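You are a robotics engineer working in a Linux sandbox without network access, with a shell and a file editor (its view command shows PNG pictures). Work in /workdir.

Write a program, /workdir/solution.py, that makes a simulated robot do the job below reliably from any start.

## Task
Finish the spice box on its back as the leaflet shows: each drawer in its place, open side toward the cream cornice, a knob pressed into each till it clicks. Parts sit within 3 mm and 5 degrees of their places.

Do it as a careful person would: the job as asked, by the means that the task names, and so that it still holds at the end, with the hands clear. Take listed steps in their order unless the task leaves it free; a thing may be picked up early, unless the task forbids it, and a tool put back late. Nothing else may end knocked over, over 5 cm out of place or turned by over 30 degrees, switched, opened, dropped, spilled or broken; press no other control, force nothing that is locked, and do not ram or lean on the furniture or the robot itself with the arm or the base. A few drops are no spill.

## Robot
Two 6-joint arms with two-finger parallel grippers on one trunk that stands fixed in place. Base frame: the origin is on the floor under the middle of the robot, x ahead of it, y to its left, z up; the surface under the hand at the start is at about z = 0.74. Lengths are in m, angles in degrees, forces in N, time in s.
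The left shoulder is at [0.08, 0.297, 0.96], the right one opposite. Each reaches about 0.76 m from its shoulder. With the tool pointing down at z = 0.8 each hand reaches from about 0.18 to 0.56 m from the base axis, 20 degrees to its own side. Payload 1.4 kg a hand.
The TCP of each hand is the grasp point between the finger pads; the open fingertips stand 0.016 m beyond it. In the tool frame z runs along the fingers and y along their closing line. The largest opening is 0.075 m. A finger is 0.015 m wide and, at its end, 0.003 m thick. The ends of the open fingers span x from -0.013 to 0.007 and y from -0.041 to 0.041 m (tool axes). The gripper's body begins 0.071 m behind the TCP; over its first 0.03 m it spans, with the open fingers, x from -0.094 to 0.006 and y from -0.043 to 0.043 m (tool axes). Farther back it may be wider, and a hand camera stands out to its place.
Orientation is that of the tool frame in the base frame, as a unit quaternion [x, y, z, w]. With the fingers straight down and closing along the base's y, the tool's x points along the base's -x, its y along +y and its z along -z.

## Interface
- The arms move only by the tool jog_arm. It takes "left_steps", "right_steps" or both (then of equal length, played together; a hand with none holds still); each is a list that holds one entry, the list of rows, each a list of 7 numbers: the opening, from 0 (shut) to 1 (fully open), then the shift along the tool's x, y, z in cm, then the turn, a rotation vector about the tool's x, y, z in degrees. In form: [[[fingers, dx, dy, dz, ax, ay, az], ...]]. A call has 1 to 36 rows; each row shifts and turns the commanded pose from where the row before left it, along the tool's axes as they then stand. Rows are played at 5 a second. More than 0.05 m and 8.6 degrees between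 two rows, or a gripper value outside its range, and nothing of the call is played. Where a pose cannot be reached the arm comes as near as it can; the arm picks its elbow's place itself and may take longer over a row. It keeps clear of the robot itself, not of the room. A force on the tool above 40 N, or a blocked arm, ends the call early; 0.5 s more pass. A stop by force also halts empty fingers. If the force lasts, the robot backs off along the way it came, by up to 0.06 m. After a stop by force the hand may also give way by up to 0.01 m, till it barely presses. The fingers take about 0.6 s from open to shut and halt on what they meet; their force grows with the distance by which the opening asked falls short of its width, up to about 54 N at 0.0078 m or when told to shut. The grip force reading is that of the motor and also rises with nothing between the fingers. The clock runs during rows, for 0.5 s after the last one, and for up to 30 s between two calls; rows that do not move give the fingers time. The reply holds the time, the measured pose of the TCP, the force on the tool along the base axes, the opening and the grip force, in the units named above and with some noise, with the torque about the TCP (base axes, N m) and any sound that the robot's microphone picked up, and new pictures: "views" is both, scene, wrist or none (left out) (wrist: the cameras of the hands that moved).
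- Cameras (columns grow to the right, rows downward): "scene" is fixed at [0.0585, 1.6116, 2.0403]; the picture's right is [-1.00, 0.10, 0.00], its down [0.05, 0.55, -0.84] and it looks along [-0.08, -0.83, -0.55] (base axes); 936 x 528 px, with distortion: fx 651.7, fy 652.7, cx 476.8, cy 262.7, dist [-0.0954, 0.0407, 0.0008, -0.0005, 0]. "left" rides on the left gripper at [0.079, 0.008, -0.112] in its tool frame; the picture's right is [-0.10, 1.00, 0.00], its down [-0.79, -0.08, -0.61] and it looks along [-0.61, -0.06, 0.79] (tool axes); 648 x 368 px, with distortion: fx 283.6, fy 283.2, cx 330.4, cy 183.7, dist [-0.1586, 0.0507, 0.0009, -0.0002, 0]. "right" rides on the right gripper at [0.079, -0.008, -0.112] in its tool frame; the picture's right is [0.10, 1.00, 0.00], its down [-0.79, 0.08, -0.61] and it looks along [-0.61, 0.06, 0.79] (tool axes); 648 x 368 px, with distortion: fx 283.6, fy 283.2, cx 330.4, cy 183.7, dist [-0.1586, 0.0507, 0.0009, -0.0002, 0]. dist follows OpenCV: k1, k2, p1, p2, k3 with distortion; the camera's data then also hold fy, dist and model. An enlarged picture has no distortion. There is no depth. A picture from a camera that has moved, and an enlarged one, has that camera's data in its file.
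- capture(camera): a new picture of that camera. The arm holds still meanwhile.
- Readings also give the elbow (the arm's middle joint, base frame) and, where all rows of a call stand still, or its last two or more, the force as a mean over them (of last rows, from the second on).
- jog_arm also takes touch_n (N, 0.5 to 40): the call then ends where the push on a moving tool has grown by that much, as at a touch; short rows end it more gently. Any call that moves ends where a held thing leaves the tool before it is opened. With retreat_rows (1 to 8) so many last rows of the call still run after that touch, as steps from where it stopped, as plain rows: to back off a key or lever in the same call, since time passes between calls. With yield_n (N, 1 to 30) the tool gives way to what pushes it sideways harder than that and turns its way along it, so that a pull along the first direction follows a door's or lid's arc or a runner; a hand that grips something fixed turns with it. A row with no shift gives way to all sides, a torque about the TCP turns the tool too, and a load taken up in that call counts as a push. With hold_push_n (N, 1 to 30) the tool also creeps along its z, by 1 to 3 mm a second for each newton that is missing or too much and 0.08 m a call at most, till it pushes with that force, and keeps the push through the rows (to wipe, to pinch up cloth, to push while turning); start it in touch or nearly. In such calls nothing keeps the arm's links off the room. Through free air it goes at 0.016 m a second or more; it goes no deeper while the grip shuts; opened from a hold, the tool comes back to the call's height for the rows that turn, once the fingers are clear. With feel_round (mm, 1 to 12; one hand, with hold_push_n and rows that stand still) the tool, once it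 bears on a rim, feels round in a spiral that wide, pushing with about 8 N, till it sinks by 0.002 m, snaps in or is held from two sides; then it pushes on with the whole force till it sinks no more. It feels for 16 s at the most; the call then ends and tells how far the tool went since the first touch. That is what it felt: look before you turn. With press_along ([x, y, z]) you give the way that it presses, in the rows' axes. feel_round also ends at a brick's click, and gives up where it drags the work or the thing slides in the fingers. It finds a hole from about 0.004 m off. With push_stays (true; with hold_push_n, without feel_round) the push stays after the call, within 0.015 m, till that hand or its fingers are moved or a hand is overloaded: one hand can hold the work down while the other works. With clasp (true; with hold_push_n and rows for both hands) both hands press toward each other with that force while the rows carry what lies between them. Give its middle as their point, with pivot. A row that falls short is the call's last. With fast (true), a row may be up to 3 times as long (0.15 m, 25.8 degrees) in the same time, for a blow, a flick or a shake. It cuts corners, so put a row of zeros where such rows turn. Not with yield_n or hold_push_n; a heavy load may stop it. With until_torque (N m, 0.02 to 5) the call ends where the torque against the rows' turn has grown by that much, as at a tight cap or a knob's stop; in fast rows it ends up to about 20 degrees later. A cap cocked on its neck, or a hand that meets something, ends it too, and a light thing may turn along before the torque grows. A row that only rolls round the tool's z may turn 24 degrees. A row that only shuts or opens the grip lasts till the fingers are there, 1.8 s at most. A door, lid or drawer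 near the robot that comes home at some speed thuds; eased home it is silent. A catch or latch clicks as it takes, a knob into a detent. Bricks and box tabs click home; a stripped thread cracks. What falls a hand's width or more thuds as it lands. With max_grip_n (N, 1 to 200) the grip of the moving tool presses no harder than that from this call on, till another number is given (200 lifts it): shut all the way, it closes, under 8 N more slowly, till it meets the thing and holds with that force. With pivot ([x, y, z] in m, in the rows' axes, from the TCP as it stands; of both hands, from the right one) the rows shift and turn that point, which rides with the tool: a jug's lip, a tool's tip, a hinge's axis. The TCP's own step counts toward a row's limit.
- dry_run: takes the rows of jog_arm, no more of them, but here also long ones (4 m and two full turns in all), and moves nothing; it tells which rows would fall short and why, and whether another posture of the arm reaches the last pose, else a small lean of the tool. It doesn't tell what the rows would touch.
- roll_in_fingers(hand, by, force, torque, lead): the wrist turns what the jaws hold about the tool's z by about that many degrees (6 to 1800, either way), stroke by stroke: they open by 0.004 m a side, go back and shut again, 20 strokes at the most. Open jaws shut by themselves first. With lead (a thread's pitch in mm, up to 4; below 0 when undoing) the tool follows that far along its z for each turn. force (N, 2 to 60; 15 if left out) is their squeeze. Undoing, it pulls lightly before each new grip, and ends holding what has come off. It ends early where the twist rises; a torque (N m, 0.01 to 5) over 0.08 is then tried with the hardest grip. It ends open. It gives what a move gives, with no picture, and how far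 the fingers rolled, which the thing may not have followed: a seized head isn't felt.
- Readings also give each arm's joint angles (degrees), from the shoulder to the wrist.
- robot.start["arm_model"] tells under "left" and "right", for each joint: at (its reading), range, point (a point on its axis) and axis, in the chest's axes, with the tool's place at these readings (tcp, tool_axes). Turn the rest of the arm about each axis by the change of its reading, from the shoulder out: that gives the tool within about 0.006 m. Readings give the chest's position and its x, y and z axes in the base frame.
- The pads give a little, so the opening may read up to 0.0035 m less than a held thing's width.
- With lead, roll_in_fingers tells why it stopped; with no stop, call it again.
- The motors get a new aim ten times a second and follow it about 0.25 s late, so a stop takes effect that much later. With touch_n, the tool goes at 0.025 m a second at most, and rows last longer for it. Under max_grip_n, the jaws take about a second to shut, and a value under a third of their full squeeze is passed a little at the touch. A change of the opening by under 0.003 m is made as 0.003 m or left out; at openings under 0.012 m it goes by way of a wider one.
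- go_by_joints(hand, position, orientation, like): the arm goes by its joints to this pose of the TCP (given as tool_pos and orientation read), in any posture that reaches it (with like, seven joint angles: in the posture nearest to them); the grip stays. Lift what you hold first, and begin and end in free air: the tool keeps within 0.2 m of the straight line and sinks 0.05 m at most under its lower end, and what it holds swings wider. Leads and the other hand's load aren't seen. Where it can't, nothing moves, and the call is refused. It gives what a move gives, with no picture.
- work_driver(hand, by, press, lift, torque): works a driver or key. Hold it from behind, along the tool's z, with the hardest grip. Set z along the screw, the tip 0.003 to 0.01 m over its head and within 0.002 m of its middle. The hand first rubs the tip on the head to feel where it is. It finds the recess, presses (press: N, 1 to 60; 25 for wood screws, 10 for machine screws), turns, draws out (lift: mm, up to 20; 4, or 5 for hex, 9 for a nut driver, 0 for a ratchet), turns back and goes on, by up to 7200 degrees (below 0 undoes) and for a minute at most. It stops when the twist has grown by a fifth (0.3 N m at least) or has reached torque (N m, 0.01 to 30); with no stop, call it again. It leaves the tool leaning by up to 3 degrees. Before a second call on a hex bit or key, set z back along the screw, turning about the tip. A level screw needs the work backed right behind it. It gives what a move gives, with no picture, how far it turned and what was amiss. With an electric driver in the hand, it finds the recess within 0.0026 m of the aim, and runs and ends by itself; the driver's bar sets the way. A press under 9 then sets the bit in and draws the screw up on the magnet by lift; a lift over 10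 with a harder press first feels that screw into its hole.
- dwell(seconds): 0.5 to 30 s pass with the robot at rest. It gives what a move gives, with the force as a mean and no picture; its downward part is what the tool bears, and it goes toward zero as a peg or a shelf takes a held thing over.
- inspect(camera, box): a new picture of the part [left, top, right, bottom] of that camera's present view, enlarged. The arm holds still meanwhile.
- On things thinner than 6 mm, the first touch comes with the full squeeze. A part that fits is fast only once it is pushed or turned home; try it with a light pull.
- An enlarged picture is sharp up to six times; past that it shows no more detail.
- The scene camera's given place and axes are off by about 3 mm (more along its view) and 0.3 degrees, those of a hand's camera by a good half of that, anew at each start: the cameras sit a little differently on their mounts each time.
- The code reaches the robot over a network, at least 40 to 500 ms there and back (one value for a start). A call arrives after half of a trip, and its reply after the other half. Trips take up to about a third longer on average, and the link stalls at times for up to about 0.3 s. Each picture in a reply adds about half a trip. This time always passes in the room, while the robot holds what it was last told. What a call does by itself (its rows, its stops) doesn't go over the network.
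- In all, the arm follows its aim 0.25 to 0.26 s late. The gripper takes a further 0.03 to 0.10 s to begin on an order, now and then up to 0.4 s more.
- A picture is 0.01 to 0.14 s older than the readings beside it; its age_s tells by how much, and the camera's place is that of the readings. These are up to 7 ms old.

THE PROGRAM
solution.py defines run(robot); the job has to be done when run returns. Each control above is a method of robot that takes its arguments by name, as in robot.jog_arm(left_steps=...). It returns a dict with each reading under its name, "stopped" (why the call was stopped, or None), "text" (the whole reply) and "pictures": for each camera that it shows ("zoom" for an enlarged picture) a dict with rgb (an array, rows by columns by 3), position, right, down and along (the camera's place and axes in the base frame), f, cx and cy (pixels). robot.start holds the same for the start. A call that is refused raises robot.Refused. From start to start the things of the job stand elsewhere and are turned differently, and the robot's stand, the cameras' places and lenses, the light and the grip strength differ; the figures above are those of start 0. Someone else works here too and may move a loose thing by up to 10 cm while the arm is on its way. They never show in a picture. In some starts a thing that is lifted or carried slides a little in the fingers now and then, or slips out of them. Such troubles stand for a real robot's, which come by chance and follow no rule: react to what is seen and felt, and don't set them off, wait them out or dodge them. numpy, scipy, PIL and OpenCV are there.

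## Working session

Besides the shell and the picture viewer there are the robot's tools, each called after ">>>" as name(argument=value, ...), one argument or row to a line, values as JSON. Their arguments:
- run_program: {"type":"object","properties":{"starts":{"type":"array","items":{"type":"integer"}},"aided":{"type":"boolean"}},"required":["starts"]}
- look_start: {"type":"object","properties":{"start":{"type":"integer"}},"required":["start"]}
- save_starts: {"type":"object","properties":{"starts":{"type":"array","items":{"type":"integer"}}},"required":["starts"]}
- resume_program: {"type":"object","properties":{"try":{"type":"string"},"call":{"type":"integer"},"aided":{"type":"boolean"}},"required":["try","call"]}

Start 0 reads:
time: 0.0
left_tool_pos: [0.3044, 0.2564, 1.0291]
left_orientation: [0.004, 1.0, 0.004, 0.007]
left_ft_force: [-0.7, 0.4, 0.0]
left_moment: [-0.01, -0.01, -0.03]
left_gripper_width: 0.0749
left_gripper_force: 0.1
left_joint angles: [9.0, 4.6, 0.0, 88.4, 86.3, 90.6, 8.6]
left_elbow: [0.1001, 0.294, 1.2231]
right_tool_pos: [0.2934, -0.4138, 1.0166]
right_orientation: [0.007, 1.0, -0.005, -0.011]
right_ft_force: [-0.1, -0.2, 0.6]
right_moment: [0.02, 0.01, -0.01]
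right_gripper_width: 0.0749
right_gripper_force: 0.2
right_joint angles: [-21.9, 7.5, 0.0, 88.6, 85.0, 91.0, -21.1]
right_elbow: [0.1101, -0.32, 1.2219]
chest position: [0.0, -0.0001, 0.9599]
chest axes: [[1.0, 0.0, 0.0], [0.0, 1.0, 0.0], [0.0, 0.0, 1.0]]
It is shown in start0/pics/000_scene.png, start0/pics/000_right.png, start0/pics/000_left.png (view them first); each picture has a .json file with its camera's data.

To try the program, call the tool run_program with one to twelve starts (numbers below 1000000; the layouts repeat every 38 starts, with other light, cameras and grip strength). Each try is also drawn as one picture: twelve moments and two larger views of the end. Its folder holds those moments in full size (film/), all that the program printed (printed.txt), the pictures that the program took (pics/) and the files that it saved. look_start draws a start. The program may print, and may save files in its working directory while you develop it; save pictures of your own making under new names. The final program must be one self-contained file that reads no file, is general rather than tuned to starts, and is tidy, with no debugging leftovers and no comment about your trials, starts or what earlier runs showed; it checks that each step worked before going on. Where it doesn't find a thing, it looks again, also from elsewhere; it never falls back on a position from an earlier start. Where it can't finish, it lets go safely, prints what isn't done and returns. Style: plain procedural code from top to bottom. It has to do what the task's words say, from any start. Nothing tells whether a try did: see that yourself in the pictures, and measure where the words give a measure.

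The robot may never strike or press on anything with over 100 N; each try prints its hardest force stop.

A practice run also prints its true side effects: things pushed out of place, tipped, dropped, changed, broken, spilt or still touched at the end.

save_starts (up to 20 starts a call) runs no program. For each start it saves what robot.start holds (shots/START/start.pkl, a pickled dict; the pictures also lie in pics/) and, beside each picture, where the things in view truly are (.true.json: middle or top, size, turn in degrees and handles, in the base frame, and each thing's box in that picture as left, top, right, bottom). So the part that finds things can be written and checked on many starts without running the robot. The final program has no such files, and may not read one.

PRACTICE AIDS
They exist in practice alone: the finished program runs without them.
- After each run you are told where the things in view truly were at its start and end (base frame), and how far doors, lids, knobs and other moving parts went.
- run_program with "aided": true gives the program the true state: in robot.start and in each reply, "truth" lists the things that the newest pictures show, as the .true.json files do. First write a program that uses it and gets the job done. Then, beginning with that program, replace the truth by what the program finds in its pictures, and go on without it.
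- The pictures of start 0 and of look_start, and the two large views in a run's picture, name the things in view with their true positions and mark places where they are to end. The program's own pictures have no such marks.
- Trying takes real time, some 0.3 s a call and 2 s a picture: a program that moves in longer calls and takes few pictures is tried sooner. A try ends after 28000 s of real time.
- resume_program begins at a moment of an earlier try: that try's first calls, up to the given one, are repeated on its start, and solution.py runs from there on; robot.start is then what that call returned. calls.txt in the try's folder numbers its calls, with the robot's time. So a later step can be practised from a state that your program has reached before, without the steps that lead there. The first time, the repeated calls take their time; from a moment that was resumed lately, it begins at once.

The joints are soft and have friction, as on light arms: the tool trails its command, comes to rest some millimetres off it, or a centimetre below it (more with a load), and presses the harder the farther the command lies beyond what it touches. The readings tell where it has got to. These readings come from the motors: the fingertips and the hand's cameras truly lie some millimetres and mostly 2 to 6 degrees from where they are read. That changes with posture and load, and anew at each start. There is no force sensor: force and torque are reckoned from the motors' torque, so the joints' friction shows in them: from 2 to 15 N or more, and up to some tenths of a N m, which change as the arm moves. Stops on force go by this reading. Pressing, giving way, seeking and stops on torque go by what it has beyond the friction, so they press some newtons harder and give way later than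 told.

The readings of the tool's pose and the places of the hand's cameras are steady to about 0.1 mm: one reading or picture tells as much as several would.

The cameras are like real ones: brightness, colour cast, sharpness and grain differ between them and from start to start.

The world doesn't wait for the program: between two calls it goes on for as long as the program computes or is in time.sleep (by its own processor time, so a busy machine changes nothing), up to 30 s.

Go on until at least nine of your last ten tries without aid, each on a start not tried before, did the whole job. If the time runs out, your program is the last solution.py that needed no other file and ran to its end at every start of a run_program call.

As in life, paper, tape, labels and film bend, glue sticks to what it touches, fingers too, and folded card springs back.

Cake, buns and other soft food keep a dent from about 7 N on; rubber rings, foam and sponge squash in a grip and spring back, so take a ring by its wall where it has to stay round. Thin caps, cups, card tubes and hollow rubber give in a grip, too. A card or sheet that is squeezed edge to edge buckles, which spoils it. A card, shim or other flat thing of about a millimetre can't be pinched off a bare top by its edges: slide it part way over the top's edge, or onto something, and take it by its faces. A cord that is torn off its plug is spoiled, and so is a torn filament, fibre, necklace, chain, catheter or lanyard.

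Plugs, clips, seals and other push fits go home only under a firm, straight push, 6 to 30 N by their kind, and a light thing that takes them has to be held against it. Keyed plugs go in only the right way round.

```bash
cd /workdir; ls -laR . | head -50; nproc; free -g; python3 -c "import numpy, scipy, cv2, PIL; print(numpy.__version__, scipy.__version__, cv2.__version__, PIL.__version__)"; python3 --version; pip list 2>/dev/null
```

```text
.:
total 16
drwxr-xr-x  4 agent agent 4096 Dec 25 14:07 .
drwxr-xr-x 22 root  root  4096 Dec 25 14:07 ..
drwxr-xr-x  2 agent agent 4096 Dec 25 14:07 pics
drwxr-xr-x  3 agent agent 4096 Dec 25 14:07 start0

./pics:
total 8
drwxr-xr-x 2 agent agent 4096 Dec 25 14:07 .
drwxr-xr-x 4 agent agent 4096 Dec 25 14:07 ..

./start0:
total 12
drwxr-xr-x 3 agent agent 4096 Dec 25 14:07 .
drwxr-xr-x 4 agent agent 4096 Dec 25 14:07 ..
drwxr-xr-x 2 agent agent 4096 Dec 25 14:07 pics

./start0/pics:
total 1260
drwxr-xr-x 2 agent agent   4096 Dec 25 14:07 .
drwxr-xr-x 3 agent agent   4096 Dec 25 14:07 ..
-rw-r--r-- 1 agent agent    278 Jan  1  1970 000_left.json
-rw-r--r-- 1 agent agent 309133 Jan  1  1970 000_left.png
-rw-r--r-- 1 agent agent    278 Jan  1  1970 000_right.json
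-rw-r--r-- 1 agent agent 342376 Jan  1  1970 000_right.png
-rw-r--r-- 1 agent agent    276 Jan  1  1970 000_scene.json
-rw-r--r-- 1 agent agent 614311 Jan  1  1970 000_scene.png
2
               total        used        free      shared  buff/cache   available
Mem:               3           0           3           0           0           3
Swap:              0           0           0
2.3.5 1.16.1 4.12.0 12.3.0
Python 3.13.15
```

View /workdir/start0/pics/000_scene.png

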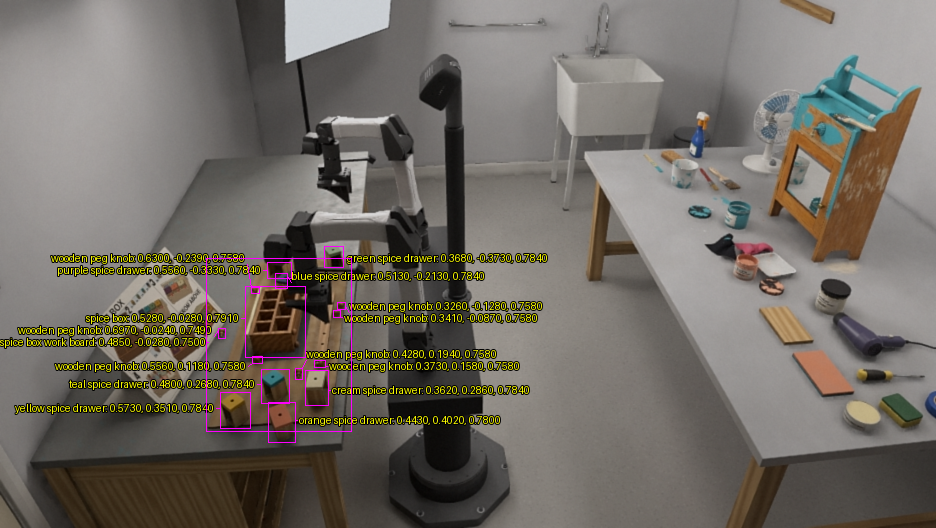

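View /workdir/start0/pics/000_right.png

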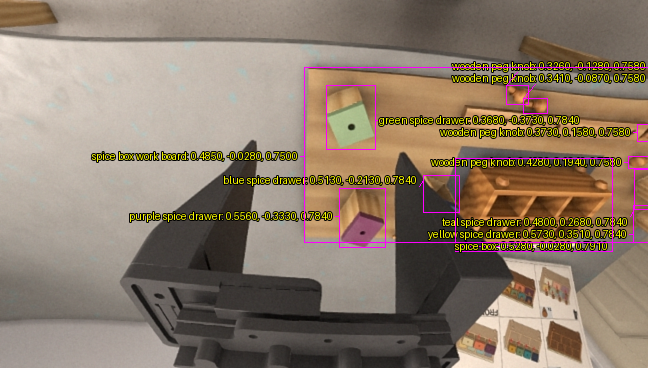

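View /workdir/start0/pics/000_left.png

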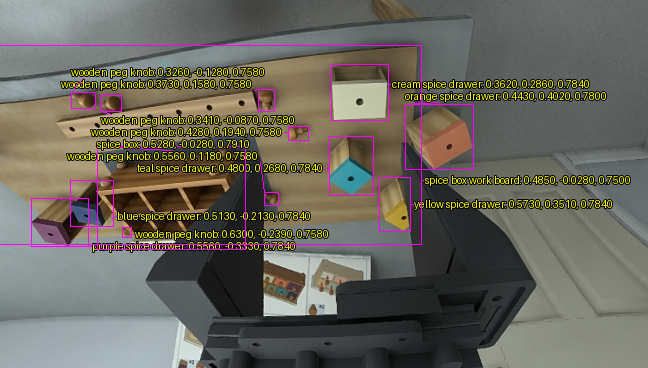

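>>> save_starts(
  starts=[0,1,2,3,4,5,6,7,8,9,10,11,12,13,14,15,16,17,18,19],
)

```text
shots/0: start.pkl, pics/000_scene.true.json, pics/000_right.true.json, pics/000_left.true.json
shots/1: start.pkl, pics/000_scene.true.json, pics/000_right.true.json, pics/000_left.true.json
shots/2: start.pkl, pics/000_scene.true.json, pics/000_right.true.json, pics/000_left.true.json
shots/3: start.pkl, pics/000_scene.true.json, pics/000_right.true.json, pics/000_left.true.json
shots/4: start.pkl, pics/000_scene.true.json, pics/000_right.true.json, pics/000_left.true.json
shots/5: start.pkl, pics/000_scene.true.json, pics/000_right.true.json, pics/000_left.true.json
shots/6: start.pkl, pics/000_scene.true.json, pics/000_right.true.json, pics/000_left.true.json
shots/7: start.pkl, pics/000_scene.true.json, pics/000_right.true.json, pics/000_left.true.json
shots/8: start.pkl, pics/000_scene.true.json, pics/000_right.true.json, pics/000_left.true.json
shots/9: start.pkl, pics/000_scene.true.json, pics/000_right.true.json, pics/000_left.true.json
shots/10: start.pkl, pics/000_scene.true.json, pics/000_right.true.json, pics/000_left.true.json
shots/11: start.pkl, pics/000_scene.true.json, pics/000_right.true.json, pics/000_left.true.json
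shots/12: start.pkl, pics/000_scene.true.json, pics/000_right.true.json, pics/000_left.true.json
shots/13: start.pkl, pics/000_scene.true.json, pics/000_right.true.json, pics/000_left.true.json
shots/14: start.pkl, pics/000_scene.true.json, pics/000_right.true.json, pics/000_left.true.json
shots/15: start.pkl, pics/000_scene.true.json, pics/000_right.true.json, pics/000_left.true.json
shots/16: start.pkl, pics/000_scene.true.json, pics/000_right.true.json, pics/000_left.true.json
shots/17: start.pkl, pics/000_scene.true.json, pics/000_right.true.json, pics/000_left.true.json
shots/18: start.pkl, pics/000_scene.true.json, pics/000_right.true.json, pics/000_left.true.json
shots/19: start.pkl, pics/000_scene.true.json, pics/000_right.true.json, pics/000_left.true.json
```

```bash
cd /workdir; cat start0/pics/*.json; ls -R shots | head -30
```

```text
{"position": [0.2235, 0.2632, 1.1406], "right": [0.1053, 0.9943, 0.0102], "down": [0.7784, -0.0888, 0.6214], "along": [0.6188, -0.0575, -0.7834], "f": 283.6, "cx": 330.4, "cy": 183.7, "fy": 283.2, "dist": [-0.1586, 0.0507, 0.0009, -0.0002, 0], "model": "radial", "age_s": 0.034}{"position": [0.2171, -0.4192, 1.1311], "right": [-0.0834, 0.9965, -0.0079], "down": [0.8024, 0.0718, 0.5924], "along": [0.5909, 0.043, -0.8055], "f": 283.6, "cx": 330.4, "cy": 183.7, "fy": 283.2, "dist": [-0.1586, 0.0507, 0.0009, -0.0002, 0], "model": "radial", "age_s": 0.041}{"position": [0.0585, 1.6116, 2.0403], "right": [-0.9955, 0.0951, 0.0], "down": [0.0521, 0.5454, -0.8365], "along": [-0.0796, -0.8327, -0.5479], "f": 651.7, "cx": 476.8, "cy": 262.7, "fy": 652.7, "dist": [-0.0954, 0.0407, 0.0008, -0.0005, 0], "model": "radial", "age_s": 0.04}shots:
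0
1
10
11
12
13
14
15
16
17
18
19
2
3
4
5
6
7
8
9

shots/0:
pics
start.pkl

shots/0/pics:
000_left.json
000_left.png
000_left.true.json
```

>>> save_starts(
  starts=[20,21,22,23,24,25],
)

```text
shots/20: start.pkl, pics/000_scene.true.json, pics/000_right.true.json, pics/000_left.true.json
shots/21: start.pkl, pics/000_scene.true.json, pics/000_right.true.json, pics/000_left.true.json
shots/22: start.pkl, pics/000_scene.true.json, pics/000_right.true.json, pics/000_left.true.json
shots/23: start.pkl, pics/000_scene.true.json, pics/000_right.true.json, pics/000_left.true.json
shots/24: start.pkl, pics/000_scene.true.json, pics/000_right.true.json, pics/000_left.true.json
shots/25: start.pkl, pics/000_scene.true.json, pics/000_right.true.json, pics/000_left.true.json
```

```bash
cd /workdir; cat shots/0/pics/000_scene.true.json; echo; python3 -c "
import pickle
d=pickle.load(open('shots/0/start.pkl','rb'))
for k,v in d.items():
    if k=='pictures':
        for c,p in v.items(): print(c,{a:(b if a!='rgb' else b.shape) for a,b in p.items()})
    else: print(k,':',v)
"
```

```text
{"time_s": 0.0, "things": [{"name": "blue spice drawer", "centre": [0.513, -0.213, 0.784], "size": [0.046, 0.046, 0.07], "yaw": 69.0, "tilt": 0, "foot_top_z": [0.749, 0.819], "box": [275, 273, 287, 288]}, {"name": "teal spice drawer", "centre": [0.48, 0.268, 0.784], "size": [0.046, 0.046, 0.07], "yaw": -45.0, "tilt": 0, "foot_top_z": [0.749, 0.819], "box": [261, 369, 289, 403]}, {"name": "green spice drawer", "centre": [0.368, -0.373, 0.784], "size": [0.046, 0.046, 0.07], "yaw": 26.0, "tilt": 0, "foot_top_z": [0.749, 0.819], "box": [324, 246, 343, 267]}, {"name": "yellow spice drawer", "centre": [0.573, 0.351, 0.784], "size": [0.046, 0.046, 0.07], "yaw": -43.0, "tilt": 0, "foot_top_z": [0.749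, 0.819], "box": [220, 392, 250, 428]}, {"name": "purple spice drawer", "centre": [0.556, -0.333, 0.784], "size": [0.064, 0.046, 0.07], "yaw": -22.0, "tilt": 0, "foot_top_z": [0.749, 0.819], "box": [267, 262, 291, 278]}, {"name": "orange spice drawer", "centre": [0.443, 0.402, 0.78], "size": [0.064, 0.046, 0.07], "yaw": -66.0, "tilt": 11, "foot_top_z": [0.74, 0.821], "box": [268, 402, 295, 442]}, {"name": "cream spice drawer", "centre": [0.362, 0.286, 0.784], "size": [0.064, 0.046, 0.07], "yaw": 87.0, "tilt": 0, "foot_top_z": [0.749, 0.819], "box": [305, 370, 328, 405]}, {"name": "wooden peg knob", "centre": [0.428, 0.194, 0.758], "size": [0.021, 0.021, 0.031], "yaw": 61.0, "tilt": 76, "foot_top_z": [0.742, 0.773], "box": [295, 368, 302, 379]}, {"name": "wooden peg knob", "centre": [0.341, -0.087, 0.758], "size": [0.021, 0.021, 0.031], "yaw": -117.0, "tilt": 76, "foot_top_z": [0.742, 0.773], "box": [333, 310, 340, 317]}, {"name": "wooden peg knob", "centre": [0.373, 0.158, 0.758], "size": [0.021, 0.021, 0.031], "yaw": 23.0, "tilt": 76, "foot_top_z": [0.742, 0.773], "box": [314, 360, 325, 367]}, {"name": "wooden peg knob", "centre": [0.326, -0.128, 0.758], "size": [0.021, 0.021, 0.031], "yaw": -146.0, "tilt": 76, "foot_top_z": [0.742, 0.773], "box": [337, 302, 345, 309]}, {"name": "wooden peg knob", "centre": [0.697, -0.024, 0.749], "size": [0.021, 0.021, 0.031], "yaw": -167.0, "tilt": 76, "foot_top_z": [0.731, 0.766], "box": [218, 328, 225, 338]}, {"name": "wooden peg knob", "centre": [0.556, 0.118, 0.758], "size": [0.021, 0.021, 0.031], "yaw": -82.0, "tilt": 76, "foot_top_z": [0.742, 0.773], "box": [252, 356, 262, 363]}, {"name": "wooden peg knob", "centre": [0.63, -0.239, 0.758], "size": [0.021, 0.021, 0.031], "yaw": -8.0, "tilt": 76, "foot_top_z": [0.742, 0.773], "box":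 [251, 287, 259, 293]}, {"name": "spice box", "centre": [0.528, -0.028, 0.791], "size": [0.248, 0.174, 0.084], "yaw": -90.0, "tilt": 0, "foot_top_z": [0.749, 0.833], "box": [245, 286, 305, 357]}, {"name": "spice box work board", "centre": [0.485, -0.028, 0.75], "size": [0.8, 0.33, 0.021], "yaw": -90.0, "tilt": 0, "foot_top_z": [0.74, 0.761], "box": [206, 258, 351, 431]}]}
stopped : None
text : time: 0.0
left_tool_pos: [0.3044, 0.2564, 1.0291]
left_orientation: [0.004, 1.0, 0.004, 0.007]
left_ft_force: [-0.7, 0.4, 0.0]
left_moment: [-0.01, -0.01, -0.03]
left_gripper_width: 0.0749
left_gripper_force: 0.1
left_joint angles: [9.0, 4.6, 0.0, 88.4, 86.3, 90.6, 8.6]
left_elbow: [0.1001, 0.294, 1.2231]
right_tool_pos: [0.2934, -0.4138, 1.0166]
right_orientation: [0.007, 1.0, -0.005, -0.011]
right_ft_force: [-0.1, -0.2, 0.6]
right_moment: [0.02, 0.01, -0.01]
right_gripper_width: 0.0749
right_gripper_force: 0.2
right_joint angles: [-21.9, 7.5, 0.0, 88.6, 85.0, 91.0, -21.1]
right_elbow: [0.1101, -0.32, 1.2219]
chest position: [0.0, -0.0001, 0.9599]
chest axes: [[1.0, 0.0, 0.0], [0.0, 1.0, 0.0], [0.0, 0.0, 1.0]]
time : 0.0
left_tool_pos : [0.3044, 0.2564, 1.0291]
left_orientation : [0.004, 1.0, 0.004, 0.007]
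left_ft_force : [-0.7, 0.4, 0.0]
left_moment : [-0.01, -0.01, -0.03]
left_gripper_width : 0.0749
left_gripper_force : 0.1
left_joint angles : [9.0, 4.6, 0.0, 88.4, 86.3, 90.6, 8.6]
left_elbow : [0.1001, 0.294, 1.2231]
right_tool_pos : [0.2934, -0.4138, 1.0166]
right_orientation : [0.007, 1.0, -0.005, -0.011]
right_ft_force : [-0.1, -0.2, 0.6]
right_moment : [0.02, 0.01, -0.01]
right_gripper_width : 0.0749
right_gripper_force : 0.2
right_joint angles : [-21.9, 7.5, 0.0, 88.6, 85.0, 91.0, -21.1]
right_elbow : [0.1101, -0.32, 1.2219]
chest position : [0.0, -0.0001, 0.9599]
chest axes : [[1.0, 0.0, 0.0], [0.0, 1.0, 0.0], [0.0, 0.0, 1.0]]
scene {'position': array([0.0585, 1.6116, 2.0403]), 'right': array([-0.9955,  0.0951,  0.    ]), 'down': array([ 0.0521,  0.5454, -0.8365]), 'along': array([-0.0796, -0.8327, -0.5479]), 'f': 651.7, 'cx': 476.8, 'cy': 262.7, 'fy': 652.7, 'dist': array([-0.0954,  0.0407,  0.0008, -0.0005,  0.    ]), 'model': 'radial', 'age_s': 0.04, 'rgb': (528, 936, 3)}
right {'position': array([ 0.2171, -0.4192,  1.1311]), 'right': array([-0.0834,  0.9965, -0.0079]), 'down': array([0.8024, 0.0718, 0.5924]), 'along': array([ 0.5909,  0.043 , -0.8055]), 'f': 283.6, 'cx': 330.4, 'cy': 183.7, 'fy': 283.2, 'dist': array([-0.1586,  0.0507,  0.0009, -0.0002,  0.    ]), 'model': 'radial', 'age_s': 0.041, 'rgb': (368, 648, 3)}
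left {'position': array([0.2235, 0.2632, 1.1406]), 'right': array([0.1053, 0.9943, 0.0102]), 'down': array([ 0.7784, -0.0888,  0.6214]), 'along': array([ 0.6188, -0.0575, -0.7834]), 'f': 283.6, 'cx': 330.4, 'cy': 183.7, 'fy': 283.2, 'dist': array([-0.1586,  0.0507,  0.0009, -0.0002,  0.    ]), 'model': 'radial', 'age_s': 0.034, 'rgb': (368, 648, 3)}
arm_model : {'left': {'at': [9.01, 4.56, 0.0, 88.45, 86.28, 90.63, 8.58], 'range': [[-148.0, 173.0], [-88.0, 118.0], [0.0, 0.0], [2.0, 175.0], [-88.0, 88.0], [2.0, 178.0], [-118.0, 118.0]], 'point': [[0.06, 0.3, -0.0409], [0.0797, 0.2968, 0.0], [0.0797, 0.2968, 0.0], [0.1005, 0.2936, 0.2632], [0.3453, 0.2548, 0.3102], [0.3852, 0.2485, 0.2367], [0.3467, 0.255, 0.2009]], 'axis': [[0.0, 0.0, -1.0], [0.1566, 0.9877, 0.0], [0.0, 0.0, 0.0], [0.1566, 0.9877, 0.0], [0.1566, 0.9877, 0.0], [0.9876, -0.1566, 0.0124], [-0.014, -0.0089, 0.9999]], 'slides': [False, False, False, False, False, False, False], 'tcp': [0.3045, 0.2565, 0.0693], 'tool_axes': [[-0.9999, 0.0074, -0.0139], [0.0073, 0.9999, 0.0091], [0.014, 0.0089, -0.9999]]}, 'right': {'at': [-21.87, 7.46, 0.0, 88.55, 84.98, 91.01, -21.05], 'range': [[-148.0, 173.0], [-88.0, 118.0], [0.0, 0.0], [2.0, 175.0], [-88.0, 88.0], [2.0, 178.0], [-118.0, 118.0]], 'point': [[0.06, -0.3, -0.0409], [0.0786, -0.3074, 0.0], [0.0786, -0.3074, 0.0], [0.1104, -0.3202, 0.2618], [0.3423, -0.4133, 0.2958], [0.3778, -0.4276, 0.2211], [0.3403, -0.4132, 0.1865]], 'axis': [[0.0, 0.0, 1.0], [0.3725, 0.928, 0.0], [0.0, 0.0, 0.0], [0.3725, 0.928, 0.0], [0.3725, 0.928, 0.0], [-0.9279, 0.3725, 0.0174], [-0.0228, -0.0099, -0.9997]], 'slides': [False, False, False, False, False, False, False], 'tcp': [0.2934, -0.4139, 0.0565], 'tool_axes': [[-0.9996, 0.0143, 0.0226], [0.014, 0.9999, -0.0102], [-0.0228, -0.0099,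 -0.9997]]}}
```

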